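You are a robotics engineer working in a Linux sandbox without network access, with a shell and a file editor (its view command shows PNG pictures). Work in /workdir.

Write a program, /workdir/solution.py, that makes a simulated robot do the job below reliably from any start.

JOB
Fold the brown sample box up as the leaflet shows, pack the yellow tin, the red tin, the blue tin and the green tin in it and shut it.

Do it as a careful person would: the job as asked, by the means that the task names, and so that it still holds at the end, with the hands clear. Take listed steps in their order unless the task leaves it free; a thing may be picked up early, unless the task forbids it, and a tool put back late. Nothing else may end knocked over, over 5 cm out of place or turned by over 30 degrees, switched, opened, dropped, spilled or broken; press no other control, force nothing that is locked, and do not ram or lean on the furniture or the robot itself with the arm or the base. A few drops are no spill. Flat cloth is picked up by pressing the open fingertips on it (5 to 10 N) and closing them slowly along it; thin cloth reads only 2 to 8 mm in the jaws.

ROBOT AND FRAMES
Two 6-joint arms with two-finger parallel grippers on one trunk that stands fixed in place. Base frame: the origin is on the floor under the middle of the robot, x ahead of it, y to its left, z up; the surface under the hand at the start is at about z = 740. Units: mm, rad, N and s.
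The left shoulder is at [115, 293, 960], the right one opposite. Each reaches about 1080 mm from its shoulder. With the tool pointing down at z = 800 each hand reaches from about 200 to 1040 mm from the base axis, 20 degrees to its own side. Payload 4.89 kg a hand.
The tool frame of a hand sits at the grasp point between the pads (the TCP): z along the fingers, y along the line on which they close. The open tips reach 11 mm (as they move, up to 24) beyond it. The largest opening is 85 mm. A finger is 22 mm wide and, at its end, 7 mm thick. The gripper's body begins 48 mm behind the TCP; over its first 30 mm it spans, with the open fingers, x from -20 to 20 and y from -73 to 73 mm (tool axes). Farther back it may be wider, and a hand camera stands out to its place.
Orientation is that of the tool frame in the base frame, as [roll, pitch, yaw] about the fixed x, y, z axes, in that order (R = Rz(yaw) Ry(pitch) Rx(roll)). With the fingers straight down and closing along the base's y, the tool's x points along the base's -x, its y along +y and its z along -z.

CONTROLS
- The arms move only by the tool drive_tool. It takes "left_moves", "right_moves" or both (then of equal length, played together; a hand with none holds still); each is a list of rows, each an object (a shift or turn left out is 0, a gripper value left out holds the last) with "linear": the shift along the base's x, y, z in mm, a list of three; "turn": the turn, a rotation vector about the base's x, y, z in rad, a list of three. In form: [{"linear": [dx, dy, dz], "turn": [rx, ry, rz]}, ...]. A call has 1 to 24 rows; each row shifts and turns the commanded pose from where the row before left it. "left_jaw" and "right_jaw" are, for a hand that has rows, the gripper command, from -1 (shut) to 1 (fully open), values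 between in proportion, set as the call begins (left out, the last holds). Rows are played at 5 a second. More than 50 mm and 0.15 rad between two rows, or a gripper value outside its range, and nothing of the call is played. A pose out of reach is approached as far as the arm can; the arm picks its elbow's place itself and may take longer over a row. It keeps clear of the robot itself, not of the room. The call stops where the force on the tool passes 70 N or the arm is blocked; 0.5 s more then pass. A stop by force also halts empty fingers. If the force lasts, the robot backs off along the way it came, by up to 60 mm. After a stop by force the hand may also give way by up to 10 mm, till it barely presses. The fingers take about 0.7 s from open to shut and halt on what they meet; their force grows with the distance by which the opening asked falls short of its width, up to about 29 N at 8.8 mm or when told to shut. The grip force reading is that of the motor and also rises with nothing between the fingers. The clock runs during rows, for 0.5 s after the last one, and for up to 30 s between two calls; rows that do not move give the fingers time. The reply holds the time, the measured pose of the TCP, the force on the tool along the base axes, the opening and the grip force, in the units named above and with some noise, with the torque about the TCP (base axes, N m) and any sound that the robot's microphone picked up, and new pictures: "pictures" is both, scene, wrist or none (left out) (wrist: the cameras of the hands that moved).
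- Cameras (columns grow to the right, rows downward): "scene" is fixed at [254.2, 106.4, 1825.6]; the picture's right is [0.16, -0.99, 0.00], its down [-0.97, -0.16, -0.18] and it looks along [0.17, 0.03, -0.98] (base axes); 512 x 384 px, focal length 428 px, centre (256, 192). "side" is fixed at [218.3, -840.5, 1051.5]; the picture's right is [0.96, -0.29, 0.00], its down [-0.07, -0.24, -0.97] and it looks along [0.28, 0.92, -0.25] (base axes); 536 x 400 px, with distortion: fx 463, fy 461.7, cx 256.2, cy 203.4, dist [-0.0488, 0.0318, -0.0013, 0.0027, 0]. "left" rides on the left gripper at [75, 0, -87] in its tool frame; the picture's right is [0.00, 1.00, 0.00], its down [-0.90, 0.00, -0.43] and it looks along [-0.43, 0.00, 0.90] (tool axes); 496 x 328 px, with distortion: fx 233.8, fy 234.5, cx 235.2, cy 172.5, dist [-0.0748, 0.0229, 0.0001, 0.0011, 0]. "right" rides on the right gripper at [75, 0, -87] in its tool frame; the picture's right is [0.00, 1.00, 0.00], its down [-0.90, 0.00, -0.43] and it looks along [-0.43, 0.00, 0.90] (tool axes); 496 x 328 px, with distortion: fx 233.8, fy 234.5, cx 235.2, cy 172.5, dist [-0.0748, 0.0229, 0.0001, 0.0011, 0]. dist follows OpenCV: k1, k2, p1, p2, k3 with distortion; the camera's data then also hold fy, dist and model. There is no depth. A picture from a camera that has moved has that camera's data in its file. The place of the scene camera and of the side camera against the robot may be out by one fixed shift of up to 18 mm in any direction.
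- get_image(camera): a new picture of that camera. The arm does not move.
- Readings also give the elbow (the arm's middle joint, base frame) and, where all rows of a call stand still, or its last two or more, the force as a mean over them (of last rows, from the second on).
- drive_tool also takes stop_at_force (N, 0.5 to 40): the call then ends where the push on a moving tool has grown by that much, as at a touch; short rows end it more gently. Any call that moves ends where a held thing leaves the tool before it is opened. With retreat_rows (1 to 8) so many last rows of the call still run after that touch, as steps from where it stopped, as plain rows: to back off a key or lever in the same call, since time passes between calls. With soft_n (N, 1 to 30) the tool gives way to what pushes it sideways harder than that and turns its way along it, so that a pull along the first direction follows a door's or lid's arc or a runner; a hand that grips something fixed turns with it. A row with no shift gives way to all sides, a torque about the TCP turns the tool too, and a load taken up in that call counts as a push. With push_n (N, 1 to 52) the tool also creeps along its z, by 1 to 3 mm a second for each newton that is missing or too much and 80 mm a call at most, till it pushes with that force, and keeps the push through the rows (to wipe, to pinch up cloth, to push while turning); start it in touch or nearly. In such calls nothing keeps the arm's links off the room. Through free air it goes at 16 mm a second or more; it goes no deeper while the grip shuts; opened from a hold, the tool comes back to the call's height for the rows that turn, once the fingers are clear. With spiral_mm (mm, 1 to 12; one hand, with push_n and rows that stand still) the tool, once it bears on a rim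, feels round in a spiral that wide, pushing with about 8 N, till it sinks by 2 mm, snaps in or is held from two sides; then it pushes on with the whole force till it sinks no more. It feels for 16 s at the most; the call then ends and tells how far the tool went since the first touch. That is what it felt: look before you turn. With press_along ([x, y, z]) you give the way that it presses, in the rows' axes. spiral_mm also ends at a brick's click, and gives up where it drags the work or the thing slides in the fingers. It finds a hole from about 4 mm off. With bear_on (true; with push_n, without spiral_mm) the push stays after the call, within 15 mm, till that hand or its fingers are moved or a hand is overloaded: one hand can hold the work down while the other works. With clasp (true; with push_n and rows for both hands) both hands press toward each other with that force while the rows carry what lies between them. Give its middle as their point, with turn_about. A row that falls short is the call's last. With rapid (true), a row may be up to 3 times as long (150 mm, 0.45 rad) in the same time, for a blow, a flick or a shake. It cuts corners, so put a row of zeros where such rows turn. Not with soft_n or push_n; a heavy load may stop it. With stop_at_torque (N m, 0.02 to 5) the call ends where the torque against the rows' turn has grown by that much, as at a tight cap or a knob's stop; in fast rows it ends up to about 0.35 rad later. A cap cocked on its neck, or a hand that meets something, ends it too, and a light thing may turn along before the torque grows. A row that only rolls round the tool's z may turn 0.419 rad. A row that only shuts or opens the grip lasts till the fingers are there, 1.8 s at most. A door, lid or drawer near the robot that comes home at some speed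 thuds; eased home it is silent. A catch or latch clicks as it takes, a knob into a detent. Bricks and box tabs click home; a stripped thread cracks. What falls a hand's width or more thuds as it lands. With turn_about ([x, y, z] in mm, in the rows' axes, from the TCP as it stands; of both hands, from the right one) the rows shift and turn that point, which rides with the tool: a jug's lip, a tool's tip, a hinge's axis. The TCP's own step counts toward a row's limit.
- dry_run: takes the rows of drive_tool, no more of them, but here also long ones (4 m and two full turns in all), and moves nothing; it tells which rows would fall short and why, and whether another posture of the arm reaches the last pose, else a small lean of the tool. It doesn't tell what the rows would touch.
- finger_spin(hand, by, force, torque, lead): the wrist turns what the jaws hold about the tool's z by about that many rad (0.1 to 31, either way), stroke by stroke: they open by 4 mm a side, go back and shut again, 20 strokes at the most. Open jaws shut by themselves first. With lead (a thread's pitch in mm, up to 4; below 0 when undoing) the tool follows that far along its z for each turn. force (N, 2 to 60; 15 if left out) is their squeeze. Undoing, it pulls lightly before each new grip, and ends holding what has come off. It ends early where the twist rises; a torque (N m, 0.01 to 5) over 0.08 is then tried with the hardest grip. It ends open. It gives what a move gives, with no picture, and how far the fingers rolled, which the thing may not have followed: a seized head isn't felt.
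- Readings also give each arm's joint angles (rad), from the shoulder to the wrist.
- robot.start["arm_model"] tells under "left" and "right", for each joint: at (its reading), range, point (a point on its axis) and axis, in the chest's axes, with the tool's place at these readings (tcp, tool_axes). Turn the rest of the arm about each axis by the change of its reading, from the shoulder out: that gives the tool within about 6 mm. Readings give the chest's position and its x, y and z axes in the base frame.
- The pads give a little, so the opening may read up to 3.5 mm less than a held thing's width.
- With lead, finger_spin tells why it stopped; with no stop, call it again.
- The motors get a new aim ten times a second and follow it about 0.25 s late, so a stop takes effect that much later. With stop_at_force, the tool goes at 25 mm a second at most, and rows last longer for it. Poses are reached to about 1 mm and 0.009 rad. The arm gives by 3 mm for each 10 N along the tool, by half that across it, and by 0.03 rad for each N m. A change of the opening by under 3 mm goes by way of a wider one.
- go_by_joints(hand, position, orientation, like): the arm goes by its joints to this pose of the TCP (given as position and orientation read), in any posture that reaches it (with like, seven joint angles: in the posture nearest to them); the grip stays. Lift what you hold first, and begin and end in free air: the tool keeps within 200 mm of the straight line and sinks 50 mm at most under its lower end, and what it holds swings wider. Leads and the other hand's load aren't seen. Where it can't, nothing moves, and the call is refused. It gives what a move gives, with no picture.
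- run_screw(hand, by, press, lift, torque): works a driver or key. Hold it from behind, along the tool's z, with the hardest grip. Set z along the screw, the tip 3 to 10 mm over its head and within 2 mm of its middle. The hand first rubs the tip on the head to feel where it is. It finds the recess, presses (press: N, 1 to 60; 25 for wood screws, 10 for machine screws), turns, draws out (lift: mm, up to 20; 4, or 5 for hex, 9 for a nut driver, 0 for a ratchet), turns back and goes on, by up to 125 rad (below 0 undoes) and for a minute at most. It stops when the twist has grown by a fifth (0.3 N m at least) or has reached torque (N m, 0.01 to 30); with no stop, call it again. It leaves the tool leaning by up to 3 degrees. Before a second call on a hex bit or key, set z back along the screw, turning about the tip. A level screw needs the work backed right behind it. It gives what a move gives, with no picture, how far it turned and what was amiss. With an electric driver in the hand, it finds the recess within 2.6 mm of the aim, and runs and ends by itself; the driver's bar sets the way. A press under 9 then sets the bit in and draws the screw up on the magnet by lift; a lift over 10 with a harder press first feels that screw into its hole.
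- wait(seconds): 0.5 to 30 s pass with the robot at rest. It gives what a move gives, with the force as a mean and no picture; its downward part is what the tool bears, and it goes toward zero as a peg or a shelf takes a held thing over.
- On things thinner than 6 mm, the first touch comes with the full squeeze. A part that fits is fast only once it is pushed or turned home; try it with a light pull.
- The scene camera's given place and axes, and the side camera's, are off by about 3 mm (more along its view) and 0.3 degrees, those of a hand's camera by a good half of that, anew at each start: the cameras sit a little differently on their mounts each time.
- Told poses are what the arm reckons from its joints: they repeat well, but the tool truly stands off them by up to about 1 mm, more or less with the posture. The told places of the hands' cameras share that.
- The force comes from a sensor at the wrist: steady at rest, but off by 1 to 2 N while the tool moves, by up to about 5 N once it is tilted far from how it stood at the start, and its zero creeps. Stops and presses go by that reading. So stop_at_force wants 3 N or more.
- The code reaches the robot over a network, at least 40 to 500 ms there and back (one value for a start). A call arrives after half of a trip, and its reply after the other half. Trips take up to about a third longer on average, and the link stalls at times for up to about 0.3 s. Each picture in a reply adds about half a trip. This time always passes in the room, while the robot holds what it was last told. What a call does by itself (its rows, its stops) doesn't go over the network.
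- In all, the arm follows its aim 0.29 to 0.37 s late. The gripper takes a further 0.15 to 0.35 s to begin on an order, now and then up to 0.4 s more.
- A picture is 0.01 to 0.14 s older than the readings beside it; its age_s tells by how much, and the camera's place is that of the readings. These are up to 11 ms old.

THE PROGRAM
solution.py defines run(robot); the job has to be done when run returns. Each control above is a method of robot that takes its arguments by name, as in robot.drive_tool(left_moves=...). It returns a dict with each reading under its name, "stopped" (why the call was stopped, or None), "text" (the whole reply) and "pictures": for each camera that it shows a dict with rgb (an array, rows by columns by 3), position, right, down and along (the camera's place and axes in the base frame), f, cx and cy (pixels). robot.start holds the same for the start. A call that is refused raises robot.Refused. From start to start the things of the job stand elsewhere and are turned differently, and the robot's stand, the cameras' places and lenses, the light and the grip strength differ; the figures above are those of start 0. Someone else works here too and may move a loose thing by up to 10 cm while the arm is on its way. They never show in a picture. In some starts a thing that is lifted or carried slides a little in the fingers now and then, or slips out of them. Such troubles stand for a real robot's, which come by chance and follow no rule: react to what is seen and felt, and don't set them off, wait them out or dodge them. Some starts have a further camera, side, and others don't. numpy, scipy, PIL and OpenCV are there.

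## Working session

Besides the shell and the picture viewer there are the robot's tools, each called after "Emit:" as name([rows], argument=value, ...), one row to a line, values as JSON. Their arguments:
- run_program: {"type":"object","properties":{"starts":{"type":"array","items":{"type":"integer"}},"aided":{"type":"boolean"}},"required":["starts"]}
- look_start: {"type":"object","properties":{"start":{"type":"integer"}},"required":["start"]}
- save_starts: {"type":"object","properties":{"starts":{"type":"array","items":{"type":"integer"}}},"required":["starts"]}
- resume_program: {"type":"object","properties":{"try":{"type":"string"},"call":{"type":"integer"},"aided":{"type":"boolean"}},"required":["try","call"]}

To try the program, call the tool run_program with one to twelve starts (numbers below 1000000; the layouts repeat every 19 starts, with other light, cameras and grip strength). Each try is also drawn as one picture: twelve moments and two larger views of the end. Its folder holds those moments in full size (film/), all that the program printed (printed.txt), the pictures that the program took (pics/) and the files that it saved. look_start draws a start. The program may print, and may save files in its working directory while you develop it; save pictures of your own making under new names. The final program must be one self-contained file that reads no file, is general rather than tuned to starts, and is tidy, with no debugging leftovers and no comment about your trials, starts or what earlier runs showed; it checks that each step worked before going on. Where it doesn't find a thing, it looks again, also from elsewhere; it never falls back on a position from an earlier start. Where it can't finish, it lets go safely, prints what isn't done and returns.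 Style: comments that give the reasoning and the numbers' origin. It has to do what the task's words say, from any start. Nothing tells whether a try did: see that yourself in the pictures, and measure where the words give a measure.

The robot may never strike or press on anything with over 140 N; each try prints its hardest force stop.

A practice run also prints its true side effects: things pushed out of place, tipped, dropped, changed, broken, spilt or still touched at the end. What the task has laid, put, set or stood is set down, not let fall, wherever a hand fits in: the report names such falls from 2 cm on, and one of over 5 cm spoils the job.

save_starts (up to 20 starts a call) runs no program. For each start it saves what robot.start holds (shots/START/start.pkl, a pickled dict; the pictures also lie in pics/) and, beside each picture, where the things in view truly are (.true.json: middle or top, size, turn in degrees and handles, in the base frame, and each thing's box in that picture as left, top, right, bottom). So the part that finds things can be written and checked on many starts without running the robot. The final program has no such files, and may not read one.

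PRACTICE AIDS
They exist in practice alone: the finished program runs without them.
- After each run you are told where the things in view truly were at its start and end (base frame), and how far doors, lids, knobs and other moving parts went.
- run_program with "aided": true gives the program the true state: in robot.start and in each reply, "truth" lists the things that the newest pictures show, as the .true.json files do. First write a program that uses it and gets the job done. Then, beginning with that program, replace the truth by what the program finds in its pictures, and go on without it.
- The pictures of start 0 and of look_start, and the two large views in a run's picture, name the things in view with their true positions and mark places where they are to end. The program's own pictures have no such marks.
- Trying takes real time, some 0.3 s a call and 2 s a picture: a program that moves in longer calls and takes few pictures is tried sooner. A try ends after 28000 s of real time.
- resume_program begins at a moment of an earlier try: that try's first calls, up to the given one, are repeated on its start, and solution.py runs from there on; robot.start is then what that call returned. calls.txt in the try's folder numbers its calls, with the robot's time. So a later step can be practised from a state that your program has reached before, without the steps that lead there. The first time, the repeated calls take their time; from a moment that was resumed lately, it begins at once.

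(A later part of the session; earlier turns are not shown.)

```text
truly, parts that move: brown sample box left back ear turns from 90 (shut) to 0 (open) degrees: 0 at the start, -13.4 to 158.6 on the way, 89.4 at the end; brown sample box left lid wing turns from 90 (shut) to 0 (open) degrees: 0 at the start, 0 to 172 on the way, 97.3 at the end; brown sample box left side turns from 90 (shut) to 0 (open) degrees: 0 at the start, 0 to 141 on the way, 90.2 at the end; brown sample box back wall turns from 90 (shut) to 0 (open) degrees: -0 at the start, -0.8 to 90.7 on the way, 87.3 at the end; brown sample box lid turns from 90 (shut) to 0 (open) degrees: -0 at the start, -1.2 to 91.5 on the way, 91.5 at the end; brown sample box left front ear turns from 90 (shut) to 0 (open) degrees: -0 at the start, -13.4 to 161 on the way, 89.6 at the end; brown sample box lid flap turns from 90 (shut) to 0 (open) degrees: 0 at the start, 0 to 113.8 on the way, 87.9 at the end; brown sample box right lid wing turns from 90 (shut) to 0 (open) degrees: 0 at the start, 0 to 172 on the way, 96.7 at the end
Trying to pack the red tin: the left hand does not hold the red tin: its jaws read 0.0 mm
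Trying to shut the lid: the lid is not shut
done

start 26: the program ran to its end; ended at 896 s after 389 calls; force stops 0; side effects: none; picture: runs/035_start26/film.png
truly, at the start (base frame, mm): brown sample box middle [417.0, -208.0, 741.0], turned 152.0 degrees; yellow tin middle [373.0, 172.0, 754.0], turned -122.0 degrees; brown sample box inside top [416.0, -209.0, 743.0], turned 152.0 degrees; red tin middle [444.0, 174.0, 754.0], turned -108.0 degrees; blue tin middle [508.0, 144.0, 754.0], turned -94.0 degrees; green tin middle [579.0, 145.0, 754.0], turned -80.0 degrees; brown sample box left front ear middle [559.0, -175.0, 741.0], turned to -0.0 degrees (shut 90.0, open 0.0); brown sample box left side middle [515.0, -259.0, 741.0], turned to -0.0 degrees (shut 90.0, open 0.0); sample tray middle [476.0, 159.0, 744.0], turned -102.0 degrees; brown sample box front wall middle [460.0, -125.0, 741.0], turned to -0.0 degrees (shut 90.0, open 0.0); brown sample box wall top middle [473.0, -101.0, 741.0], turned to -0.0 degrees (shut 90.0, open 0.0); sample box leaflet middle [846.0, -217.0, 873.0], turned -108.0 degrees; checked towel middle [776.0, 143.0, 760.0], its own corners [[819.0, 24.0, 741.0], [868.0, 79.0, 741.0], [669.0, 241.0, 743.0], [787.0, 135.0, 785.0]], 22% lying open; brown sample box inner wall middle [486.0, -77.0, 741.0], turned to -0.0 degrees (shut 90.0, open 0.0); brown sample box left back ear middle [472.0, -341.0, 741.0], turned to 0.0 degrees (shut 90.0, open 0.0); brown sample box back wall middle [374.0, -290.0, 741.0], turned to -0.0 degrees (shut 90.0, open 0.0)
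truly, at the end (base frame, mm): brown sample box middle [477.0, -148.0, 741.0], turned -175.0 degrees; yellow tin middle [511.0, -170.0, 753.0], turned -168.0 degrees; brown sample box inside top [477.0, -150.0, 743.0], turned -175.0 degrees; red tin middle [448.0, -176.0, 753.0], turned -160.0 degrees; blue tin middle [507.0, -122.0, 753.0], turned -148.0 degrees; green tin middle [442.0, -127.0, 753.0], turned -137.0 degrees; sample tray middle [476.0, 159.0, 744.0], turned -102.0 degrees; brown sample box wall top middle [471.0, -82.0, 790.0], turned to 87.4 degrees (shut 90.0, open 0.0); brown sample box back wall middle [483.0, -218.0, 766.0], turned to 87.5 degrees (shut 90.0, open 0.0); brown sample box right back ear middle [423.0, -219.0, 766.0], turned to 89.4 degrees (shut 90.0, open 0.0); brown sample box front wall middle [470.0, -79.0, 766.0], turned to 89.4 degrees (shut 90.0, open 0.0); brown sample box left front ear middle [528.0, -77.0, 766.0], turned to 89.6 degrees (shut 90.0, open 0.0); brown sample box inner wall middle [471.0, -86.0, 766.0], turned to 91.7 degrees (shut 90.0, open 0.0); brown sample box lid flap middle [472.0, -90.0, 772.0], turned to 87.8 degrees (shut 90.0, open 0.0); brown sample box left back ear middle [542.0, -208.0, 765.0], turned to 89.4 degrees (shut 90.0, open 0.0); brown sample box right front ear middle [413.0, -87.0, 766.0], turned to 89.6 degrees (shut 90.0, open 0.0)
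truly, parts that move: brown sample box left front ear turns from 90 (shut) to 0 (open) degrees: -0 at the start, -12.1 to 160.7 on the way, 89.6 at the end; brown sample box left side turns from 90 (shut) to 0 (open) degrees: -0 at the start, -0 to 140.3 on the way, 89.9 at the end; brown sample box front wall turns from 90 (shut) to 0 (open) degrees: -0 at the start, -0.1 to 90.5 on the way, 89.4 at the end; brown sample box wall top turns from 90 (shut) to 0 (open) degrees: -0 at the start, -0 to 97.7 on the way, 87.4 at the end; brown sample box inner wall turns from 90 (shut) to 0 (open) degrees: -0 at the start, -0 to 109.7 on the way, 91.7 at the end; brown sample box left back ear turns from 90 (shut) to 0 (open) degrees: 0 at the start, -12.1 to 158.5 on the way, 89.4 at the end; brown sample box back wall turns from 90 (shut) to 0 (open) degrees: -0 at the start, -0.6 to 90.6 on the way, 87.5 at the end; brown sample box left lid wing turns from 90 (shut) to 0 (open) degrees: 0 at the start, 0 to 172 on the way, 97.9 at the end
done

start 33: the program ran to its end; ended at 617 s after 275 calls; force stops 0; side effects: none; picture: runs/035_start33/film.png
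truly, at the start (base frame, mm): brown sample box middle [392.0, -167.0, 741.0], turned 159.0 degrees; yellow tin middle [462.0, 201.0, 754.0], turned 73.0 degrees; brown sample box inside top [391.0, -168.0, 743.0], turned 159.0 degrees; red tin middle [394.0, 182.0, 754.0], turned 87.0 degrees; blue tin middle [324.0, 194.0, 754.0], turned 101.0 degrees; green tin middle [256.0, 175.0, 754.0], turned 115.0 degrees; sample box leaflet middle [703.0, -215.0, 873.0], turned -92.0 degrees; brown sample box left front ear middle [529.0, -117.0, 741.0], turned to -0.0 degrees (shut 90.0, open 0.0); brown sample box left side middle [495.0, -206.0, 741.0], turned to 0.0 degrees (shut 90.0, open 0.0); brown sample box front wall middle [425.0, -79.0, 741.0], turned to -0.0 degrees (shut 90.0, open 0.0); brown sample box wall top middle [434.0, -54.0, 741.0], turned to -0.0 degrees (shut 90.0, open 0.0); brown sample box left back ear middle [462.0, -292.0, 741.0], turned to 0.0 degrees (shut 90.0, open 0.0); brown sample box inner wall middle [444.0, -29.0, 741.0], turned to 0.0 degrees (shut 90.0, open 0.0); checked towel middle [676.0, 143.0, 760.0], its own corners [[719.0, 24.0, 741.0], [768.0, 79.0, 741.0], [569.0, 241.0, 743.0], [687.0, 135.0, 785.0]], 22% lying open; brown sample box back wall middle [358.0, -254.0, 741.0], turned to -0.0 degrees (shut 90.0, open 0.0); brown sample box left lid wing middle [420.0, -374.0, 741.0], turned to 0.0 degrees (shut 90.0, open 0.0)
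truly, at the end (base frame, mm): brown sample box middle [407.0, -85.0, 785.0], turned -174.0 degrees; yellow tin middle [462.0, 201.0, 754.0], turned 73.0 degrees; brown sample box inside top [407.0, -87.0, 785.0], turned -174.0 degrees; red tin middle [394.0, 182.0, 754.0], turned 87.0 degrees; blue tin middle [324.0, 194.0, 754.0], turned 101.0 degrees; green tin middle [256.0, 175.0, 754.0], turned 115.0 degrees; yellow t-shirt middle [661.0, -580.0, 775.0], its own corners (two of the hem, then the upper outer ends) [[742.0, -584.0, 742.0], [666.0, -603.0, 741.0], [645.0, -481.0, 741.0], [722.0, -653.0, 743.0]], the middle of its top edge [570.0, -527.0, 742.0], 17% lying open; sample tray middle [359.0, 188.0, 744.0], turned 93.0 degrees; brown sample box lid flap middle [433.0, -333.0, 742.0], turned to -0.0 degrees (shut 90.0, open 0.0); checked towel middle [676.0, 143.0, 760.0], its own corners [[719.0, 24.0, 741.0], [768.0, 79.0, 741.0], [569.0, 241.0, 743.0], [687.0, 135.0, 785.0]], 22% lying open; brown sample box front wall middle [403.0, -46.0, 847.0], turned to 89.4 degrees (shut 90.0, open 0.0); brown sample box wall top middle [405.0, -64.0, 864.0], turned to 87.8 degrees (shut 90.0, open 0.0); brown sample box inner wall middle [404.0, -52.0, 843.0], turned to 91.3 degrees (shut 90.0, open 0.0); blue sieve middle [485.0, -777.0, 755.0], turned -120.0 degrees; brown sample box lid middle [424.0, -250.0, 742.0], turned to -0.1 degrees (shut 90.0, open 0.0); black sieve middle [590.0, -777.0, 755.0], turned -52.0 degrees
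truly, parts that move: brown sample box left front ear turns from 90 (shut) to 0 (open) degrees: -0 at the start, -12.4 to 160.2 on the way, 89.6 at the end; brown sample box left side turns from 90 (shut) to 0 (open) degrees: 0 at the start, 0 to 140.5 on the way, 90.8 at the end; brown sample box front wall turns from 90 (shut) to 0 (open) degrees: -0 at the start, -0.1 to 90.8 on the way, 89.4 at the end; brown sample box wall top turns from 90 (shut) to 0 (open) degrees: -0 at the start, -0 to 97.9 on the way, 87.8 at the end; brown sample box left back ear turns from 90 (shut) to 0 (open) degrees: 0 at the start, -12.4 to 158.6 on the way, 89 at the end; brown sample box inner wall turns from 90 (shut) to 0 (open) degrees: 0 at the start, 0 to 108 on the way, 91.3 at the end; brown sample box back wall turns from 90 (shut) to 0 (open) degrees: -0 at the start, -0.9 to 91 on the way, 39 at the end; brown sample box left lid wing turns from 90 (shut) to 0 (open) degrees: 0 at the start, 0 to 0.2 on the way, 0.2 at the end
Trying to fold the near wing in: the box is not seen where it was
Trying to fold the near wing in: the box is not seen where it was
Trying to fold the near wing in: the box is not seen where it was
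Trying to fold the near wing in: the box is not seen where it was
Not done: fold the near wing in

start 3: the program ran to its end; ended at 971 s after 417 calls; force stops 0; side effects: none; picture: runs/035_start3/film.png
truly, at the start (base frame, mm): brown sample box middle [570.0, -190.0, 741.0], turned -171.0 degrees; yellow tin middle [455.0, 72.0, 754.0], turned -71.0 degrees; brown sample box inside top [570.0, -191.0, 743.0], turned -171.0 degrees; red tin middle [498.0, 128.0, 754.0], turned -57.0 degrees; blue tin middle [562.0, 159.0, 754.0], turned -43.0 degrees; green tin middle [605.0, 215.0, 754.0], turned -29.0 degrees; brown sample box back wall middle [585.0, -282.0, 741.0], turned to -0.0 degrees (shut 90.0, open 0.0); brown sample box right side middle [461.0, -208.0, 741.0], turned to 0.0 degrees (shut 90.0, open 0.0); brown sample box right back ear middle [476.0, -299.0, 741.0], turned to 0.0 degrees (shut 90.0, open 0.0); brown sample box left side middle [679.0, -172.0, 741.0], turned to 0.0 degrees (shut 90.0, open 0.0); brown sample box front wall middle [555.0, -98.0, 741.0], turned to -0.0 degrees (shut 90.0, open 0.0); brown sample box left back ear middle [694.0, -263.0, 741.0], turned to 0.0 degrees (shut 90.0, open 0.0); brown sample box lid middle [600.0, -369.0, 741.0], turned to 0.0 degrees (shut 90.0, open 0.0); brown sample box wall top middle [550.0, -71.0, 741.0], turned to -0.0 degrees (shut 90.0, open 0.0); brown sample box right front ear middle [445.0, -114.0, 741.0], turned to -0.0 degrees (shut 90.0, open 0.0); brown sample box left front ear middle [663.0, -78.0, 741.0], turned to -0.0 degrees (shut 90.0, open 0.0)
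truly, at the end (base frame, mm): brown sample box middle [532.0, -107.0, 741.0], turned -173.0 degrees; yellow tin middle [569.0, -132.0, 753.0], turned -112.0 degrees; brown sample box inside top [532.0, -109.0, 743.0], turned -173.0 degrees; red tin middle [505.0, -139.0, 753.0], turned -96.0 degrees; blue tin middle [561.0, -80.0, 753.0], turned -99.0 degrees; green tin middle [498.0, -88.0, 753.0], turned -91.0 degrees; sample tray middle [530.0, 143.0, 744.0], turned -51.0 degrees; brown sample box right back ear middle [480.0, -180.0, 766.0], turned to 89.4 degrees (shut 90.0, open 0.0); brown sample box wall top middle [524.0, -42.0, 790.0], turned to 88.4 degrees (shut 90.0, open 0.0); brown sample box back wall middle [540.0, -177.0, 766.0], turned to 87.3 degrees (shut 90.0, open 0.0); brown sample box front wall middle [523.0, -38.0, 766.0], turned to 89.4 degrees (shut 90.0, open 0.0); brown sample box right front ear middle [467.0, -49.0, 766.0], turned to 89.6 degrees (shut 90.0, open 0.0); brown sample box inner wall middle [524.0, -46.0, 766.0], turned to 90.7 degrees (shut 90.0, open 0.0); brown sample box lid flap middle [525.0, -50.0, 771.0], turned to 87.4 degrees (shut 90.0, open 0.0); brown sample box left front ear middle [580.0, -35.0, 765.0], turned to 89.6 degrees (shut 90.0, open 0.0); brown sample box left back ear middle [598.0, -166.0, 765.0], turned to 89.4 degrees (shut 90.0, open 0.0)
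truly, parts that move: brown sample box back wall turns from 90 (shut) to 0 (open) degrees: -0 at the start, -0.6 to 90.6 on the way, 87.3 at the end; brown sample box right side turns from 90 (shut) to 0 (open) degrees: 0 at the start, 0 to 141.7 on the way, 89.1 at the end; brown sample box right back ear turns from 90 (shut) to 0 (open) degrees: 0 at the start, -15 to 159.2 on the way, 89.4 at the end; brown sample box left side turns from 90 (shut) to 0 (open) degrees: 0 at the start, 0 to 139.1 on the way, 90.3 at the end; brown sample box front wall turns from 90 (shut) to 0 (open) degrees: -0 at the start, -0.1 to 90.6 on the way, 89.4 at the end; brown sample box left back ear turns from 90 (shut) to 0 (open) degrees: 0 at the start, -9.5 to 158.4 on the way, 89.4 at the end; brown sample box lid turns from 90 (shut) to 0 (open) degrees: 0 at the start, -1.1 to 92.1 on the way, 92.1 at the end; brown sample box wall top turns from 90 (shut) to 0 (open) degrees: -0 at the start, -0 to 98.5 on the way, 88.4 at the end
Trying to pack the red tin: the fingers came down on something beside the red tin
Trying to shut the lid: the lid is not shut
done

start 4: the program ran to its end; ended at 610 s after 271 calls; force stops 0; side effects: none; picture: runs/035_start4/film.png
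truly, at the start (base frame, mm): brown sample box middle [498.0, -213.0, 741.0], turned -147.0 degrees; yellow tin middle [568.0, 248.0, 754.0], turned 102.0 degrees; brown sample box inside top [499.0, -214.0, 743.0], turned -147.0 degrees; red tin middle [518.0, 198.0, 754.0], turned 116.0 degrees; blue tin middle [452.0, 174.0, 754.0], turned 130.0 degrees; green tin middle [402.0, 124.0, 754.0], turned 144.0 degrees; sample box leaflet middle [812.0, -185.0, 873.0], turned -82.0 degrees; brown sample box left lid wing middle [682.0, -312.0, 741.0], turned to 0.0 degrees (shut 90.0, open 0.0); brown sample box left back ear middle [641.0, -229.0, 741.0], turned to 0.0 degrees (shut 90.0, open 0.0); brown sample box lid middle [597.0, -364.0, 741.0], turned to 0.0 degrees (shut 90.0, open 0.0); brown sample box back wall middle [549.0, -291.0, 741.0], turned to -0.0 degrees (shut 90.0, open 0.0); brown sample box left side middle [590.0, -152.0, 741.0], turned to 0.0 degrees (shut 90.0, open 0.0); brown sample box lid flap middle [643.0, -434.0, 741.0], turned to 0.0 degrees (shut 90.0, open 0.0); brown sample box right lid wing middle [515.0, -421.0, 741.0], turned to 0.0 degrees (shut 90.0, open 0.0); sample tray middle [485.0, 186.0, 744.0], turned 122.0 degrees; yellow t-shirt middle [761.0, -530.0, 775.0], its own corners (two of the hem, then the upper outer ends) [[842.0, -535.0, 742.0], [766.0, -553.0, 741.0], [745.0, -432.0, 741.0], [822.0, -603.0, 743.0]], the middle of its top edge [669.0, -477.0, 742.0], 17% lying open
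truly, at the end (base frame, mm): brown sample box middle [486.0, -156.0, 785.0], turned -173.0 degrees; yellow tin middle [568.0, 248.0, 754.0], turned 102.0 degrees; brown sample box inside top [487.0, -159.0, 785.0], turned -173.0 degrees; red tin middle [518.0, 198.0, 754.0], turned 116.0 degrees; blue tin middle [452.0, 174.0, 754.0], turned 130.0 degrees; green tin middle [402.0, 124.0, 754.0], turned 144.0 degrees; brown sample box lid flap middle [515.0, -404.0, 742.0], turned to 0.2 degrees (shut 90.0, open 0.0); sample tray middle [485.0, 186.0, 744.0], turned 122.0 degrees; brown sample box lid middle [505.0, -321.0, 742.0], turned to -0.0 degrees (shut 90.0, open 0.0); brown sample box right lid wing middle [406.0, -336.0, 742.0], turned to 0.4 degrees (shut 90.0, open 0.0); brown sample box right back ear middle [435.0, -230.0, 762.0], turned to 88.7 degrees (shut 90.0, open 0.0); brown sample box left lid wing middle [605.0, -313.0, 742.0], turned to 0.2 degrees (shut 90.0, open 0.0); brown sample box front wall middle [482.0, -118.0, 847.0], turned to 89.4 degrees (shut 90.0, open 0.0); brown sample box back wall middle [495.0, -234.0, 741.0], turned to 38.8 degrees (shut 90.0, open 0.0); brown sample box inner wall middle [483.0, -124.0, 843.0], turned to 91.7 degrees (shut 90.0, open 0.0); brown sample box right side middle [402.0, -181.0, 804.0], turned to 89.1 degrees (shut 90.0, open 0.0)
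truly, parts that move: brown sample box left lid wing turns from 90 (shut) to 0 (open) degrees: 0 at the start, 0 to 0.2 on the way, 0.2 at the end; brown sample box left back ear turns from 90 (shut) to 0 (open) degrees: 0 at the start, -10.7 to 158.5 on the way, 88.6 at the end; brown sample box lid turns from 90 (shut) to 0 (open) degrees: 0 at the start, -0.2 to 0.1 on the way, -0 at the end; brown sample box back wall turns from 90 (shut) to 0 (open) degrees: -0 at the start, -0.8 to 90.6 on the way, 38.8 at the end; brown sample box left side turns from 90 (shut) to 0 (open) degrees: 0 at the start, 0 to 139.7 on the way, 89.8 at the end; brown sample box lid flap turns from 90 (shut) to 0 (open) degrees: 0 at the start, 0 to 0.2 on the way, 0.2 at the end; brown sample box right lid wing turns from 90 (shut) to 0 (open) degrees: 0 at the start, 0 to 0.4 on the way, 0.4 at the end; brown sample box right back ear turns from 90 (shut) to 0 (open) degrees: 0 at the start, -12.9 to 158.6 on the way, 88.7 at the end
Trying to fold the near wing in: out of reach
Trying to fold the near wing in: out of reach
Trying to fold the near wing in: out of reach
Trying to fold the near wing in: out of reach
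Not done: fold the near wing in

start 5: the program ran to its end; ended at 613 s after 275 calls; force stops 0; side effects: none; picture: runs/035_start5/film.png
truly, at the start (base frame, mm): brown sample box middle [555.0, -56.0, 741.0], turned -165.0 degrees; yellow tin middle [383.0, 279.0, 754.0], turned -125.0 degrees; brown sample box inside top [556.0, -58.0, 743.0], turned -165.0 degrees; red tin middle [453.0, 277.0, 754.0], turned -111.0 degrees; blue tin middle [516.0, 243.0, 754.0], turned -97.0 degrees; green tin middle [587.0, 241.0, 754.0], turned -83.0 degrees; sample tray middle [485.0, 260.0, 744.0], turned -105.0 degrees; brown sample box back wall middle [580.0, -146.0, 741.0], turned to -0.0 degrees (shut 90.0, open 0.0); brown sample box right side middle [449.0, -86.0, 741.0], turned to 0.0 degrees (shut 90.0, open 0.0); brown sample box right back ear middle [474.0, -175.0, 741.0], turned to 0.0 degrees (shut 90.0, open 0.0); brown sample box left side middle [662.0, -27.0, 741.0], turned to 0.0 degrees (shut 90.0, open 0.0); brown sample box left back ear middle [687.0, -116.0, 741.0], turned to 0.0 degrees (shut 90.0, open 0.0); brown sample box front wall middle [531.0, 34.0, 741.0], turned to -0.0 degrees (shut 90.0, open 0.0); checked towel middle [776.0, 243.0, 760.0], its own corners [[819.0, 124.0, 741.0], [868.0, 179.0, 741.0], [669.0, 341.0, 743.0], [787.0, 235.0, 785.0]], 22% lying open; brown sample box lid middle [604.0, -231.0, 741.0], turned to 0.0 degrees (shut 90.0, open 0.0); sample box leaflet middle [824.0, -142.0, 873.0], turned -88.0 degrees
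truly, at the end (base frame, mm): brown sample box middle [504.0, -102.0, 784.0], turned -175.0 degrees; yellow tin middle [383.0, 279.0, 754.0], turned -125.0 degrees; brown sample box inside top [504.0, -104.0, 785.0], turned -175.0 degrees; red tin middle [453.0, 277.0, 754.0], turned -111.0 degrees; blue tin middle [516.0, 243.0, 754.0], turned -97.0 degrees; green tin middle [587.0, 241.0, 754.0], turned -83.0 degrees; sample tray middle [485.0, 260.0, 744.0], turned -105.0 degrees; brown sample box lid flap middle [526.0, -351.0, 742.0], turned to 0.3 degrees (shut 90.0, open 0.0); blue sieve middle [585.0, -677.0, 755.0], turned -120.0 degrees; brown sample box right lid wing middle [419.0, -279.0, 742.0], turned to 0.2 degrees (shut 90.0, open 0.0); brown sample box front wall middle [500.0, -63.0, 846.0], turned to 89.4 degrees (shut 90.0, open 0.0); yellow t-shirt middle [761.0, -480.0, 775.0], its own corners (two of the hem, then the upper outer ends) [[842.0, -485.0, 742.0], [766.0, -503.0, 741.0], [745.0, -382.0, 741.0], [822.0, -553.0, 743.0]], the middle of its top edge [669.0, -427.0, 742.0], 17% lying open; brown sample box lid middle [518.0, -268.0, 742.0], turned to -0.2 degrees (shut 90.0, open 0.0); brown sample box wall top middle [502.0, -80.0, 863.0], turned to 87.4 degrees (shut 90.0, open 0.0); brown sample box inner wall middle [501.0, -69.0, 842.0], turned to 91.7 degrees (shut 90.0, open 0.0); black sieve middle [690.0, -677.0, 755.0], turned -52.0 degrees
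truly, parts that move: brown sample box back wall turns from 90 (shut) to 0 (open) degrees: -0 at the start, -1 to 90.6 on the way, 38.6 at the end; brown sample box right side turns from 90 (shut) to 0 (open) degrees: 0 at the start, 0 to 139.8 on the way, 89.2 at the end; brown sample box right back ear turns from 90 (shut) to 0 (open) degrees: 0 at the start, -10.9 to 159.1 on the way, 89.2 at the end; brown sample box left side turns from 90 (shut) to 0 (open) degrees: 0 at the start, 0 to 139 on the way, 91.1 at the end; brown sample box left back ear turns from 90 (shut) to 0 (open) degrees: 0 at the start, -9.4 to 158.8 on the way, 89 at the end; brown sample box front wall turns from 90 (shut) to 0 (open) degrees: -0 at the start, -0.1 to 90.8 on the way, 89.4 at the end; brown sample box lid turns from 90 (shut) to 0 (open) degrees: 0 at the start, -0.2 to 0.2 on the way, -0.2 at the end; brown sample box inner wall turns from 90 (shut) to 0 (open) degrees: 0 at the start, 0 to 108.6 on the way, 91.7 at the end
Trying to fold the near wing in: the box is not seen where it was
Trying to fold the near wing in: the box is not seen where it was
Trying to fold the near wing in: the box is not seen where it was
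Trying to fold the near wing in: the box is not seen where it was
Not done: fold the near wing in

start 6: the program ran to its end; ended at 681 s after 261 calls; force stops 0; side effects: none; picture: runs/035_start6/film.png
truly, at the start (base frame, mm): brown sample box middle [482.0, -109.0, 741.0], turned 161.0 degrees; yellow tin middle [391.0, 212.0, 754.0], turned -123.0 degrees; brown sample box inside top [481.0, -111.0, 743.0], turned 161.0 degrees; red tin middle [461.0, 212.0, 754.0], turned -109.0 degrees; blue tin middle [525.0, 181.0, 754.0], turned -95.0 degrees; green tin middle [596.0, 181.0, 754.0], turned -81.0 degrees; brown sample box left side middle [586.0, -144.0, 741.0], turned to 0.0 degrees (shut 90.0, open 0.0); brown sample box left front ear middle [617.0, -54.0, 741.0], turned to -0.0 degrees (shut 90.0, open 0.0); brown sample box front wall middle [511.0, -21.0, 741.0], turned to -0.0 degrees (shut 90.0, open 0.0); brown sample box left back ear middle [557.0, -232.0, 741.0], turned to 0.0 degrees (shut 90.0, open 0.0); brown sample box wall top middle [520.0, 5.0, 741.0], turned to -0.0 degrees (shut 90.0, open 0.0); brown sample box inner wall middle [529.0, 31.0, 741.0], turned to 0.0 degrees (shut 90.0, open 0.0); sample box leaflet middle [849.0, -145.0, 873.0], turned -89.0 degrees; brown sample box back wall middle [452.0, -197.0, 741.0], turned to -0.0 degrees (shut 90.0, open 0.0); sample tray middle [493.0, 196.0, 744.0], turned -103.0 degrees; brown sample box right side middle [377.0, -74.0, 741.0], turned to 0.0 degrees (shut 90.0, open 0.0)
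truly, at the end (base frame, mm): brown sample box middle [514.0, -144.0, 785.0], turned -169.0 degrees; yellow tin middle [391.0, 212.0, 754.0], turned -123.0 degrees; brown sample box inside top [514.0, -147.0, 785.0], turned -169.0 degrees; red tin middle [461.0, 212.0, 754.0], turned -109.0 degrees; blue tin middle [525.0, 181.0, 754.0], turned -95.0 degrees; green tin middle [596.0, 181.0, 754.0], turned -81.0 degrees; brown sample box right lid wing middle [448.0, -329.0, 742.0], turned to 0.3 degrees (shut 90.0, open 0.0); sample tray middle [493.0, 196.0, 744.0], turned -103.0 degrees; brown sample box lid flap middle [561.0, -389.0, 742.0], turned to 0.2 degrees (shut 90.0, open 0.0); brown sample box lid middle [545.0, -307.0, 742.0], turned to -0.0 degrees (shut 90.0, open 0.0); brown sample box right back ear middle [468.0, -221.0, 762.0], turned to 89.8 degrees (shut 90.0, open 0.0); brown sample box right side middle [431.0, -176.0, 804.0], turned to 89.3 degrees (shut 90.0, open 0.0); brown sample box front wall middle [506.0, -107.0, 848.0], turned to 89.4 degrees (shut 90.0, open 0.0); brown sample box back wall middle [528.0, -221.0, 741.0], turned to 39.3 degrees (shut 90.0, open 0.0); brown sample box inner wall middle [507.0, -112.0, 844.0], turned to 91.7 degrees (shut 90.0, open 0.0); brown sample box wall top middle [510.0, -124.0, 864.0], turned to 87.4 degrees (shut 90.0, open 0.0)
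truly, parts that move: brown sample box left side turns from 90 (shut) to 0 (open) degrees: 0 at the start, 0 to 141 on the way, 91.1 at the end; brown sample box left front ear turns from 90 (shut) to 0 (open) degrees: -0 at the start, -13.6 to 160.9 on the way, 89.6 at the end; brown sample box front wall turns from 90 (shut) to 0 (open) degrees: -0 at the start, -0.1 to 90.8 on the way, 89.4 at the end; brown sample box left back ear turns from 90 (shut) to 0 (open) degrees: 0 at the start, -13.5 to 157.9 on the way, 89.3 at the end; brown sample box wall top turns from 90 (shut) to 0 (open) degrees: -0 at the start, -0 to 98.5 on the way, 87.4 at the end; brown sample box inner wall turns from 90 (shut) to 0 (open) degrees: 0 at the start, 0 to 109.6 on the way, 91.7 at the end; brown sample box back wall turns from 90 (shut) to 0 (open) degrees: -0 at the start, -0.3 to 90.6 on the way, 39.3 at the end; brown sample box right side turns from 90 (shut) to 0 (open) degrees: 0 at the start, 0 to 139.8 on the way, 89.3 at the end
Trying to fold the near wing in: out of reach
Trying to fold the near wing in: out of reach
Trying to fold the near wing in: out of reach
Trying to fold the near wing in: out of reach
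Not done: fold the near wing in

start 8: the program ran to its end; ended at 825 s after 384 calls; force stops 0; side effects: none; picture: runs/035_start8/film.png
truly, at the start (base frame, mm): brown sample box middle [425.0, -185.0, 741.0], turned 176.0 degrees; yellow tin middle [393.0, 136.0, 754.0], turned -98.0 degrees; brown sample box inside top [425.0, -186.0, 743.0], turned 176.0 degrees; red tin middle [458.0, 166.0, 754.0], turned -84.0 degrees; blue tin middle [528.0, 165.0, 754.0], turned -70.0 degrees; green tin middle [593.0, 195.0, 754.0], turned -56.0 degrees; brown sample box left front ear middle [542.0, -97.0, 741.0], turned to -0.0 degrees (shut 90.0, open 0.0); brown sample box left side middle [536.0, -192.0, 741.0], turned to 0.0 degrees (shut 90.0, open 0.0); brown sample box front wall middle [432.0, -92.0, 741.0], turned to -0.0 degrees (shut 90.0, open 0.0); brown sample box wall top middle [433.0, -64.0, 741.0], turned to -0.0 degrees (shut 90.0, open 0.0); brown sample box inner wall middle [435.0, -37.0, 741.0], turned to 0.0 degrees (shut 90.0, open 0.0); sample tray middle [493.0, 165.0, 744.0], turned -78.0 degrees; sample box leaflet middle [793.0, -244.0, 873.0], turned -88.0 degrees; brown sample box left back ear middle [529.0, -285.0, 741.0], turned to 0.0 degrees (shut 90.0, open 0.0); brown sample box back wall middle [419.0, -278.0, 741.0], turned to -0.0 degrees (shut 90.0, open 0.0); brown sample box right front ear middle [321.0, -83.0, 741.0], turned to -0.0 degrees (shut 90.0, open 0.0)
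truly, at the end (base frame, mm): brown sample box middle [484.0, -138.0, 741.0], turned -175.0 degrees; yellow tin middle [516.0, -165.0, 753.0], turned -147.0 degrees; brown sample box inside top [485.0, -140.0, 743.0], turned -175.0 degrees; red tin middle [453.0, -169.0, 753.0], turned -136.0 degrees; blue tin middle [512.0, -115.0, 753.0], turned -129.0 degrees; green tin middle [449.0, -120.0, 753.0], turned -118.0 degrees; sample tray middle [493.0, 165.0, 744.0], turned -78.0 degrees; brown sample box wall top middle [479.0, -72.0, 790.0], turned to 88.3 degrees (shut 90.0, open 0.0); brown sample box back wall middle [491.0, -208.0, 766.0], turned to 88.0 degrees (shut 90.0, open 0.0); brown sample box right back ear middle [431.0, -209.0, 766.0], turned to 89.4 degrees (shut 90.0, open 0.0); brown sample box front wall middle [478.0, -69.0, 766.0], turned to 89.4 degrees (shut 90.0, open 0.0); brown sample box inner wall middle [479.0, -76.0, 766.0], turned to 90.8 degrees (shut 90.0, open 0.0); brown sample box left front ear middle [536.0, -67.0, 766.0], turned to 89.6 degrees (shut 90.0, open 0.0); brown sample box lid flap middle [479.0, -80.0, 770.0], turned to 87.9 degrees (shut 90.0, open 0.0); brown sample box right front ear middle [421.0, -78.0, 766.0], turned to 89.6 degrees (shut 90.0, open 0.0); brown sample box left back ear middle [550.0, -199.0, 766.0], turned to 89.5 degrees (shut 90.0, open 0.0)
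truly, parts that move: brown sample box left front ear turns from 90 (shut) to 0 (open) degrees: -0 at the start, -13.7 to 160.6 on the way, 89.6 at the end; brown sample box left side turns from 90 (shut) to 0 (open) degrees: 0 at the start, 0 to 141.1 on the way, 89.6 at the end; brown sample box front wall turns from 90 (shut) to 0 (open) degrees: -0 at the start, -0.1 to 90.6 on the way, 89.4 at the end; brown sample box wall top turns from 90 (shut) to 0 (open) degrees: -0 at the start, -0 to 98.7 on the way, 88.3 at the end; brown sample box inner wall turns from 90 (shut) to 0 (open) degrees: 0 at the start, 0 to 108.6 on the way, 90.8 at the end; brown sample box left back ear turns from 90 (shut) to 0 (open) degrees: 0 at the start, -13.7 to 158.4 on the way, 89.5 at the end; brown sample box back wall turns from 90 (shut) to 0 (open) degrees: -0 at the start, -0.6 to 90.6 on the way, 88 at the end; brown sample box right front ear turns from 90 (shut) to 0 (open) degrees: -0 at the start, -9.5 to 160.8 on the way, 89.6 at the end
done

start 9: the program ran to its end; ended at 671 s after 308 calls; force stops 0; side effects: none; picture: runs/035_start9/film.png
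truly, at the start (base frame, mm): brown sample box middle [501.0, -57.0, 741.0], turned -173.0 degrees; yellow tin middle [304.0, 227.0, 754.0], turned -103.0 degrees; brown sample box inside top [501.0, -59.0, 743.0], turned -173.0 degrees; red tin middle [371.0, 252.0, 754.0], turned -89.0 degrees; blue tin middle [441.0, 245.0, 754.0], turned -75.0 degrees; green tin middle [508.0, 270.0, 754.0], turned -61.0 degrees; sample box leaflet middle [807.0, -71.0, 873.0], turned -74.0 degrees; brown sample box left back ear middle [622.0, -136.0, 741.0], turned to 0.0 degrees (shut 90.0, open 0.0); brown sample box left side middle [611.0, -44.0, 741.0], turned to 0.0 degrees (shut 90.0, open 0.0); sample tray middle [406.0, 249.0, 744.0], turned -83.0 degrees; brown sample box back wall middle [512.0, -149.0, 741.0], turned to -0.0 degrees (shut 90.0, open 0.0); brown sample box left lid wing middle [622.0, -228.0, 741.0], turned to 0.0 degrees (shut 90.0, open 0.0); checked towel middle [726.0, 293.0, 760.0], its own corners [[769.0, 174.0, 741.0], [818.0, 229.0, 741.0], [619.0, 391.0, 743.0], [737.0, 285.0, 785.0]], 22% lying open; brown sample box left front ear middle [599.0, 51.0, 741.0], turned to -0.0 degrees (shut 90.0, open 0.0); brown sample box lid middle [523.0, -237.0, 741.0], turned to 0.0 degrees (shut 90.0, open 0.0); brown sample box front wall middle [490.0, 36.0, 741.0], turned to -0.0 degrees (shut 90.0, open 0.0)
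truly, at the end (base frame, mm): brown sample box middle [458.0, -86.0, 785.0], turned -174.0 degrees; yellow tin middle [304.0, 227.0, 754.0], turned -103.0 degrees; brown sample box inside top [459.0, -89.0, 785.0], turned -174.0 degrees; red tin middle [371.0, 252.0, 754.0], turned -89.0 degrees; blue tin middle [441.0, 245.0, 754.0], turned -75.0 degrees; green tin middle [508.0, 270.0, 754.0], turned -61.0 degrees; sample tray middle [406.0, 249.0, 744.0], turned -83.0 degrees; blue sieve middle [535.0, -627.0, 755.0], turned -120.0 degrees; brown sample box lid flap middle [484.0, -334.0, 742.0], turned to 0.3 degrees (shut 90.0, open 0.0); black sieve middle [640.0, -627.0, 755.0], turned -52.0 degrees; yellow t-shirt middle [711.0, -430.0, 775.0], its own corners (two of the hem, then the upper outer ends) [[792.0, -435.0, 742.0], [716.0, -453.0, 741.0], [695.0, -332.0, 741.0], [772.0, -503.0, 743.0]], the middle of its top edge [619.0, -377.0, 742.0], 17% lying open; brown sample box front wall middle [454.0, -48.0, 847.0], turned to 89.4 degrees (shut 90.0, open 0.0); checked towel middle [726.0, 293.0, 760.0], its own corners [[769.0, 174.0, 741.0], [818.0, 229.0, 741.0], [619.0, 391.0, 743.0], [737.0, 285.0, 785.0]], 22% lying open; brown sample box wall top middle [456.0, -65.0, 864.0], turned to 88.4 degrees (shut 90.0, open 0.0); brown sample box inner wall middle [455.0, -54.0, 843.0], turned to 90.7 degrees (shut 90.0, open 0.0); brown sample box right lid wing middle [396.0, -262.0, 759.0], turned to 97.7 degrees (shut 90.0, open 0.0)
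truly, parts that move: brown sample box left back ear turns from 90 (shut) to 0 (open) degrees: 0 at the start, -11.6 to 158.6 on the way, 88.7 at the end; brown sample box left side turns from 90 (shut) to 0 (open) degrees: 0 at the start, 0 to 140.1 on the way, 90.5 at the end; brown sample box back wall turns from 90 (shut) to 0 (open) degrees: -0 at the start, -0.9 to 90.7 on the way, 39 at the end; brown sample box left lid wing turns from 90 (shut) to 0 (open) degrees: 0 at the start, 0 to 0.2 on the way, 0.2 at the end; brown sample box left front ear turns from 90 (shut) to 0 (open) degrees: -0 at the start, -11.6 to 161.1 on the way, 89.6 at the end; brown sample box lid turns from 90 (shut) to 0 (open) degrees: 0 at the start, -0.3 to 0.1 on the way, -0 at the end; brown sample box front wall turns from 90 (shut) to 0 (open) degrees: -0 at the start, -0.1 to 90.6 on the way, 89.4 at the end; brown sample box inner wall turns from 90 (shut) to 0 (open) degrees: 0 at the start, 0 to 109 on the way, 90.7 at the end
Trying to fold the far wing in: the box is not seen where it was
Trying to fold the far wing in: the box is not seen where it was
Trying to fold the far wing in: the box is not seen where it was
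Trying to fold the far wing in: the box is not seen where it was
Not done: fold the far wing in

start 12: the program ran to its end; ended at 206 s after 108 calls; force stops 0; side effects: none; picture: runs/035_start12/film.png
truly, at the start (base frame, mm): brown sample box middle [352.0, -167.0, 741.0], turned 176.0 degrees; yellow tin middle [333.0, 205.0, 754.0], turned -150.0 degrees; brown sample box inside top [352.0, -169.0, 743.0], turned 176.0 degrees; red tin middle [396.0, 172.0, 754.0], turned -136.0 degrees; blue tin middle [438.0, 116.0, 754.0], turned -122.0 degrees; green tin middle [502.0, 84.0, 754.0], turned -108.0 degrees; sample box leaflet middle [710.0, -230.0, 873.0], turned -90.0 degrees; brown sample box left side middle [462.0, -174.0, 741.0], turned to -0.0 degrees (shut 90.0, open 0.0); brown sample box left front ear middle [468.0, -80.0, 741.0], turned to -0.0 degrees (shut 90.0, open 0.0); checked towel middle [726.0, 143.0, 760.0], its own corners [[769.0, 24.0, 741.0], [818.0, 79.0, 741.0], [619.0, 241.0, 743.0], [737.0, 135.0, 785.0]], 22% lying open; brown sample box left back ear middle [456.0, -267.0, 741.0], turned to 0.0 degrees (shut 90.0, open 0.0); brown sample box front wall middle [358.0, -74.0, 741.0], turned to -0.0 degrees (shut 90.0, open 0.0); brown sample box wall top middle [360.0, -47.0, 741.0], turned to -0.0 degrees (shut 90.0, open 0.0); brown sample box back wall middle [346.0, -260.0, 741.0], turned to -0.0 degrees (shut 90.0, open 0.0); brown sample box left lid wing middle [439.0, -357.0, 741.0], turned to 0.0 degrees (shut 90.0, open 0.0); brown sample box inner wall middle [361.0, -20.0, 741.0], turned to 0.0 degrees (shut 90.0, open 0.0)
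truly, at the end (base frame, mm): brown sample box middle [409.0, -191.0, 741.0], turned -169.0 degrees; yellow tin middle [333.0, 205.0, 754.0], turned -150.0 degrees; brown sample box inside top [409.0, -193.0, 743.0], turned -169.0 degrees; red tin middle [396.0, 172.0, 754.0], turned -136.0 degrees; blue tin middle [438.0, 116.0, 754.0], turned -122.0 degrees; green tin middle [502.0, 84.0, 754.0], turned -108.0 degrees; brown sample box left back ear middle [514.0, -266.0, 765.0], turned to -0.7 degrees (shut 90.0, open 0.0); brown sample box back wall middle [426.0, -283.0, 742.0], turned to 0.0 degrees (shut 90.0, open 0.0); brown sample box right side middle [300.0, -211.0, 742.0], turned to 0.2 degrees (shut 90.0, open 0.0); brown sample box left side middle [496.0, -174.0, 766.0], turned to 83.4 degrees (shut 90.0, open 0.0); brown sample box right back ear middle [317.0, -302.0, 742.0], turned to 0.4 degrees (shut 90.0, open 0.0); brown sample box right front ear middle [283.0, -118.0, 742.0], turned to 0.1 degrees (shut 90.0, open 0.0); brown sample box lid middle [442.0, -369.0, 742.0], turned to -0.0 degrees (shut 90.0, open 0.0); brown sample box left front ear middle [479.0, -81.0, 765.0], turned to -0.7 degrees (shut 90.0, open 0.0); brown sample box left lid wing middle [541.0, -354.0, 742.0], turned to -0.0 degrees (shut 90.0, open 0.0); brown sample box front wall middle [392.0, -99.0, 742.0], turned to 0.0 degrees (shut 90.0, open 0.0)
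truly, parts that move: brown sample box left side turns from 90 (shut) to 0 (open) degrees: -0 at the start, -0 to 140.7 on the way, 83.4 at the end; brown sample box left front ear turns from 90 (shut) to 0 (open) degrees: -0 at the start, -12.9 to -0 on the way, -0.7 at the end; brown sample box left back ear turns from 90 (shut) to 0 (open) degrees: 0 at the start, -12.8 to 0 on the way, -0.7 at the end; brown sample box front wall turns from 90 (shut) to 0 (open) degrees: -0 at the start, -0 to 0.1 on the way, 0 at the end; brown sample box wall top turns from 90 (shut) to 0 (open) degrees: -0 at the start, -0 to -0 on the way, -0 at the end; brown sample box back wall turns from 90 (shut) to 0 (open) degrees: -0 at the start, -0 to 0.2 on the way, 0 at the end; brown sample box left lid wing turns from 90 (shut) to 0 (open) degrees: 0 at the start, 0 to 0 on the way, -0 at the end; brown sample box inner wall turns from 90 (shut) to 0 (open) degrees: 0 at the start, 0 to 0 on the way, -0 at the end
Trying to fold the second side up: out of reach
Trying to fold the second side up: out of reach
Trying to fold the second side up: out of reach
Trying to fold the second side up: out of reach
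Letting go: out of reach
Not done: fold the second side up
```

```bash
cd /workdir
for s in 4 6; do echo "#### $s"; ./lg 35 $s 13 13 | head -9 | cut -c1-420; done; echo "#### 12"; ./lg 35 12 2 3 | grep -v "^#.*\(take_wall\|open\|pinch\)" | head -24 | cut -c1-330
```

```text
#### 4
== 13 fold the near wing in (call 217, t 503)
#218 t506 stand_by:770/hold |l [13 250 152] F[0 0 0] w30.4 |r [-42.8 -247.2 152.4] F[-1 0 0] w34.4 
#219 t509 travel:530/hold |r [39.9 -200 70] F[-3 0 -1] w25.2 
#220 t512 travel:530/view |l [-1.3 -110.1 189.9] F[0 0 0] w30.4 
 L #221 left (484.8 -141.7 6.5) gap 1.1 n115 0.86 tipped w-=2~2 | T err [-0.6 1.1] 0 tilt 39; fe- 90 FW 89 WT 87 IW 92 be+ 89 BW 39
#222 t514 hold:798/hold_lid |r [40.3 -199.4 19.4] F[-2 0 0] w25.2 
#223 t517 touch:536/press |r [40.6 -199.7 11] F[1 0 1] w25.2 touch 
#224 t518 press:543/hold |r [40.9 -199.7 10.2] F[-2 3 28] w26.0 
 L #225 left (484.9 -141.8 6.6) gap 0.1 n113 0.84 tipped w-=2~2 | T err [-0.6 1.1] 0 tilt 39; FW 89 WT 87 IW 92 be+ 89 be- 89 BW 39
#### 6
== 13 fold the near wing in (call 208, t 555)
#209 t558 stand_by:770/hold |l [7.4 253.1 152.6] F[0 -1 0] w30.1 |r [-86.8 -238 152.3] F[1 0 0] w34.3 
#210 t562 travel:530/hold |r [40 -199.9 70.2] F[-1 -2 1] w25.2 
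#211 t566 travel:530/view |l [0.1 -110 189.9] F[0 0 -1] w30.1 
 L #212 left (509.1 -129.3 11.3) gap 2.4 n109 0.83 tipped w-=1~2 | T err [1 0.2] -0 tilt 39; fe- 90 FW 89 WT 87 IW 92 be+ 89 BW 39
#213 t569 hold:798/hold_lid |r [39.9 -200 19.9] F[-1 -2 2] w25.2 
#214 t572 touch:536/press |r [40.1 -200.1 10.8] F[0 0 1] w25.2 touch 
#215 t574 press:543/hold |r [40.4 -200.3 10.4] F[-5 4 27] w25.9 
 L #216 left (508.9 -129.6 11.4) gap 0.7 n105 0.82 tipped w-=2~3 | T err [1.3 0.4] -0 tilt 39; FW 89 WT 87 IW 92 be+ 89 be- 90 BW 39
#### 12
== 2 make room for the front (call 43, t 94)
#44 t96 lift_off:550/stand_by |l [-20.2 40 17.2] F[1 0 0] w25.2 left-tool 
#45 t98 lift_off:550/stand_by |l [-20.6 39.4 34.4] F[0 1 -1] w25.2 
#46 t100 stand_by:770/place_box |l [95.8 307.9 150] F[0 0 1] w25.2 |r [140.2 -290.3 149.8] F[-1 0 0] w29.9 
 L #48 left (351.3 -166.9 -3.9) gap 1.7 n91 0.87 | T err [0.7 -0] -0 tilt 0; S+ 83
#51 t110 place_box:841/_run_code |l [148.4 -27 19.1] F[0 0 1] w2.7 
#52 t111 place_box:844/_run_code |l [88.9 -30.1 15.9] F[0 0 1] w2.7 
#54 t115 place_box:846/_run_code |l [88.7 -29.6 117.4] F[1 0 0] w36.0 
 L #55 left (407.1 -189.9 10.5) gap 3.3 n141 0.99 | T err [0.9 -0.2] 1 tilt 0; S+ 84
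== 3 fold the second side up (call 55, t 115)
#56 t118 stand_by:770/hold |l [107.5 234.2 149.9] F[0 0 1] w36.0 |r [16.8 -257.4 149.8] F[0 0 0] w29.9 
#57 t120 travel:530/hold |r [20 -42 70.1] F[1 1 0] w24.8 
#58 t123 travel:530/view |l [-0 85.1 130.1] F[0 0 1] w36.0 
 L #59 left (407.0 -187.9 10.8) gap 3.0 n140 0.93 S-=4~1 | T err [0.6 -2.2] 0 tilt 0; S+ 84
#60 t125 hold:798/fold_side |r [20.3 -41.8 19.5] F[1 1 0] w24.8 
#61 t127 touch:536/press |r [20.2 -42.1 10.7] F[0 0 1] w24.8 touch 
#62 t128 press:543/hold |r [20.4 -42.1 10.2] F[-4 3 27] w25.2 
 L #63 left (407.1 -188.1 10.8) gap 0.2 n138 0.92 S-=4~1 | T err [0.5 -2.1] 0 tilt 0; S+ 83
#64 t132 travel:530/fold_side |l [-141.2 -15.6 84.6] F[0 0 1] w29.9 o[-4 4 30] left hand out of reach, approached as far as the arm can: row 13 (row 13: the arm would meet the other arm; short by 16.0 mm and 0.14 rad)
!! Trying to fold the second side up: out of reach
#65 t133 let_go:784/_run_code |l [-141.1 -15.7 84.6] F[0 0 1] w29.9 o[-4 4 30] 
#66 t135 lift_off:550/let_go |r [19.9 -42 26.2] F[0 0 -1] w24.8 
#67 t136 let_go:784/_run_code |r [20 -42.1 79.2] F[0 0 -1] w24.8 
#68 t140 stand_by:770/let_go |l [109 233.1 150] F[0 0 1] w29.9 |r [15.6 -257.1 150.3] F[-1 0 -1] w24.8 
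```

```bash
cd /workdir && for s in 33 5; do echo "#### $s"; ./lg 35 $s 12 13 | grep "^ L" | head -6 | cut -c1-130; done; echo "#### 9"; ./lg 35 9 13 14 | grep "^ L" | head -7 | cut -c1-130; cat tl.py
```

```text
#### 33
 L #209 right (405.3 -68.1 5.4) gap 1.2 n158 0.99 | T err [-0.2 0.1] -0 tilt 0; S+ 91 S- 90 fe+ 90 fe- 90 FW 89 WT 88 IW 91 be+ 86
 L #218 right (405.7 -70.0 5.9) gap 3.4 n97 0.90 tipped BW=94~1 | T err [-0.3 0.4] 0 tilt 39; S- 90 be+ 89 be- 89 BW 39
 L #222 left (426.0 -78.9 -10.6) gap 65.1 n34 0.28 BAD w-=-18~4 | T err [-21.9 5.2] 17 tilt 39; fe- 90 FW 89 WT 88 IW 91 be+ 89 BW
 L #225 left (406.6 -71.7 5.8) gap 2.2 n67 0.24 BAD tipped w-=2~3 | T err [-1 2.1] 0 tilt 39; S+ 91 S- 90 WT 88 be+ 89 be- 89 BW 3
 L #236 left (394.2 -101.7 25.0) gap 85.5 n35 0.26 BAD w-=-19~11 | T err [23.6 24.3] -19 tilt 39; fe+ 90 FW 89 WT 88 IW 91 be+ 89 
 L #239 left (407.1 -71.5 5.7) gap 2.5 n72 0.27 BAD tipped w-=2~3 | T err [-1.5 2] 0 tilt 39; S+ 91 S- 90 WT 88 be+ 89 be- 89 BW 3
#### 5
 L #209 right (504.5 -87.4 5.4) gap 1.2 n171 0.99 | T err [-1.4 0.5] -0 tilt 0; S+ 91 S- 89 fe+ 90 fe- 90 FW 89 WT 88 IW 91 be+ 86
 L #218 right (504.3 -87.6 5.0) gap 1.5 n96 0.91 tipped BW=94~1 | T err [-1.6 0.3] 0 tilt 38; S+ 91 S- 89 be+ 89 be- 89 BW 39
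 L #222 left (503.9 -88.3 4.9) gap 1.0 n33 0.20 BAD tipped w-=2~3 | T err [-1.1 1] 0 tilt 38; FW 89 WT 87 IW 92 be+ 89 be- 89 BW 3
 L #225 left (504.6 -88.2 4.9) gap 1.0 n72 0.25 BAD tipped w-=3~3 | T err [-1.8 0.9] 0 tilt 38; S+ 91 S- 89 WT 87 be+ 89 be- 89 BW
 L #236 left (505.1 -87.9 4.8) gap 6.2 n32 0.21 BAD tipped w-=3~3 | T err [-2.4 0.7] 0 tilt 38; FW 89 WT 87 IW 92 be+ 89 be- 89 BW
 L #239 left (504.8 -88.1 4.8) gap 5.8 n69 0.25 BAD tipped w-=3~3 | T err [-2 0.8] 0 tilt 38; S+ 91 S- 89 WT 87 be+ 89 be- 89 BW 3
#### 9
 L #222 left (455.2 -70.5 6.3) gap 0.9 n115 0.85 tipped w-=2~2 | T err [0.2 -0.3] -0 tilt 39; fe- 90 FW 89 WT 88 IW 91 be+ 89 BW 3
 L #226 left (455.4 -70.5 6.2) gap 0.4 n111 0.83 tipped w-=1~2 | T err [0 -0.2] -0 tilt 39; FW 89 WT 88 IW 91 be+ 89 be- 89 BW 39
 L #241 left (456.3 -72.2 6.4) gap 2.4 n112 0.91 tipped w-=97~1 | T err [0.2 1.4] -0 tilt 39; FW 89 WT 88 IW 91 be+ 89 be- 88 BW 3
 L #248 right (455.8 -71.3 6.4) gap 1.1 n48 1.00 BAD tipped w+=0~2 | T err [0.6 0.5] -0 tilt 39; S+ 90 S- 89 WT 88 be+ 89 be- 88 B
 L #251 right (456.2 -71.1 6.2) gap 1.5 n97 1.00 BAD tipped w+=1~2 | T err [0.3 0.4] -0 tilt 39; S+ 90 S- 89 WT 88 be+ 89 be- 88 B
 L #264 right (454.9 -71.2 6.6) gap 6.8 n46 1.00 BAD tipped w+=-0~2 | T err [1.5 0.3] -1 tilt 39; S+ 90 S- 89 WT 88 be+ 89 be- 88 
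 L #267 right (455.2 -71.2 6.5) gap 6.5 n89 1.00 BAD tipped w+=0~1 | T err [1.2 0.4] -0 tilt 39; S+ 90 S- 89 WT 88 be+ 89 be- 88 B
# overlay of a saved look: tl.py run_start:call ...
import sys,pickle,glob
from tv import *
def load_look(tag):
    r,c=tag.split(':'); run,st=r.split('_')
    d=pickle.load(open('runs/%03d_start%s/look%03d.pkl'%(int(run),st,int(c)),'rb'))
    d['P']=[Picture(*p) for p in d['pics']]; return d
def draw2(p,fit,scale=2.):
    im=cv2.resize(np.array(p.data['rgb']),None,fx=scale,fy=scale,interpolation=cv2.INTER_CUBIC)
    shape=card_shape(fit.folds,fit.tipped)
    for c in shape:
        h=cv2.convexHull(((p.pixels(fit.frame.out(c))+.5)*scale*16-8).astype(np.int32)); cv2.polylines(im,[h],True,(0,0,255),1,cv2.LINE_AA,shift=4)
    for e in outline_edges(p,fit.frame,shape,3)[4]: cv2.circle(im,tuple(((e+.5)*scale).astype(int)),2,(255,0,0),-1)
    return im
if __name__=='__main__':
    ims=[]
    for t in sys.argv[1:]:
        d=load_look(t); f=Fit(d['P'],Frame(*d['box']),d['folds'],d['tipped'],d['creases']); p=d['P'][0]
        print(t,f.hits,f.share)
        ims+=[draw2(p,f,1.5)]
    Image.fromarray(mont(ims,2)).save('v/a.png')
```

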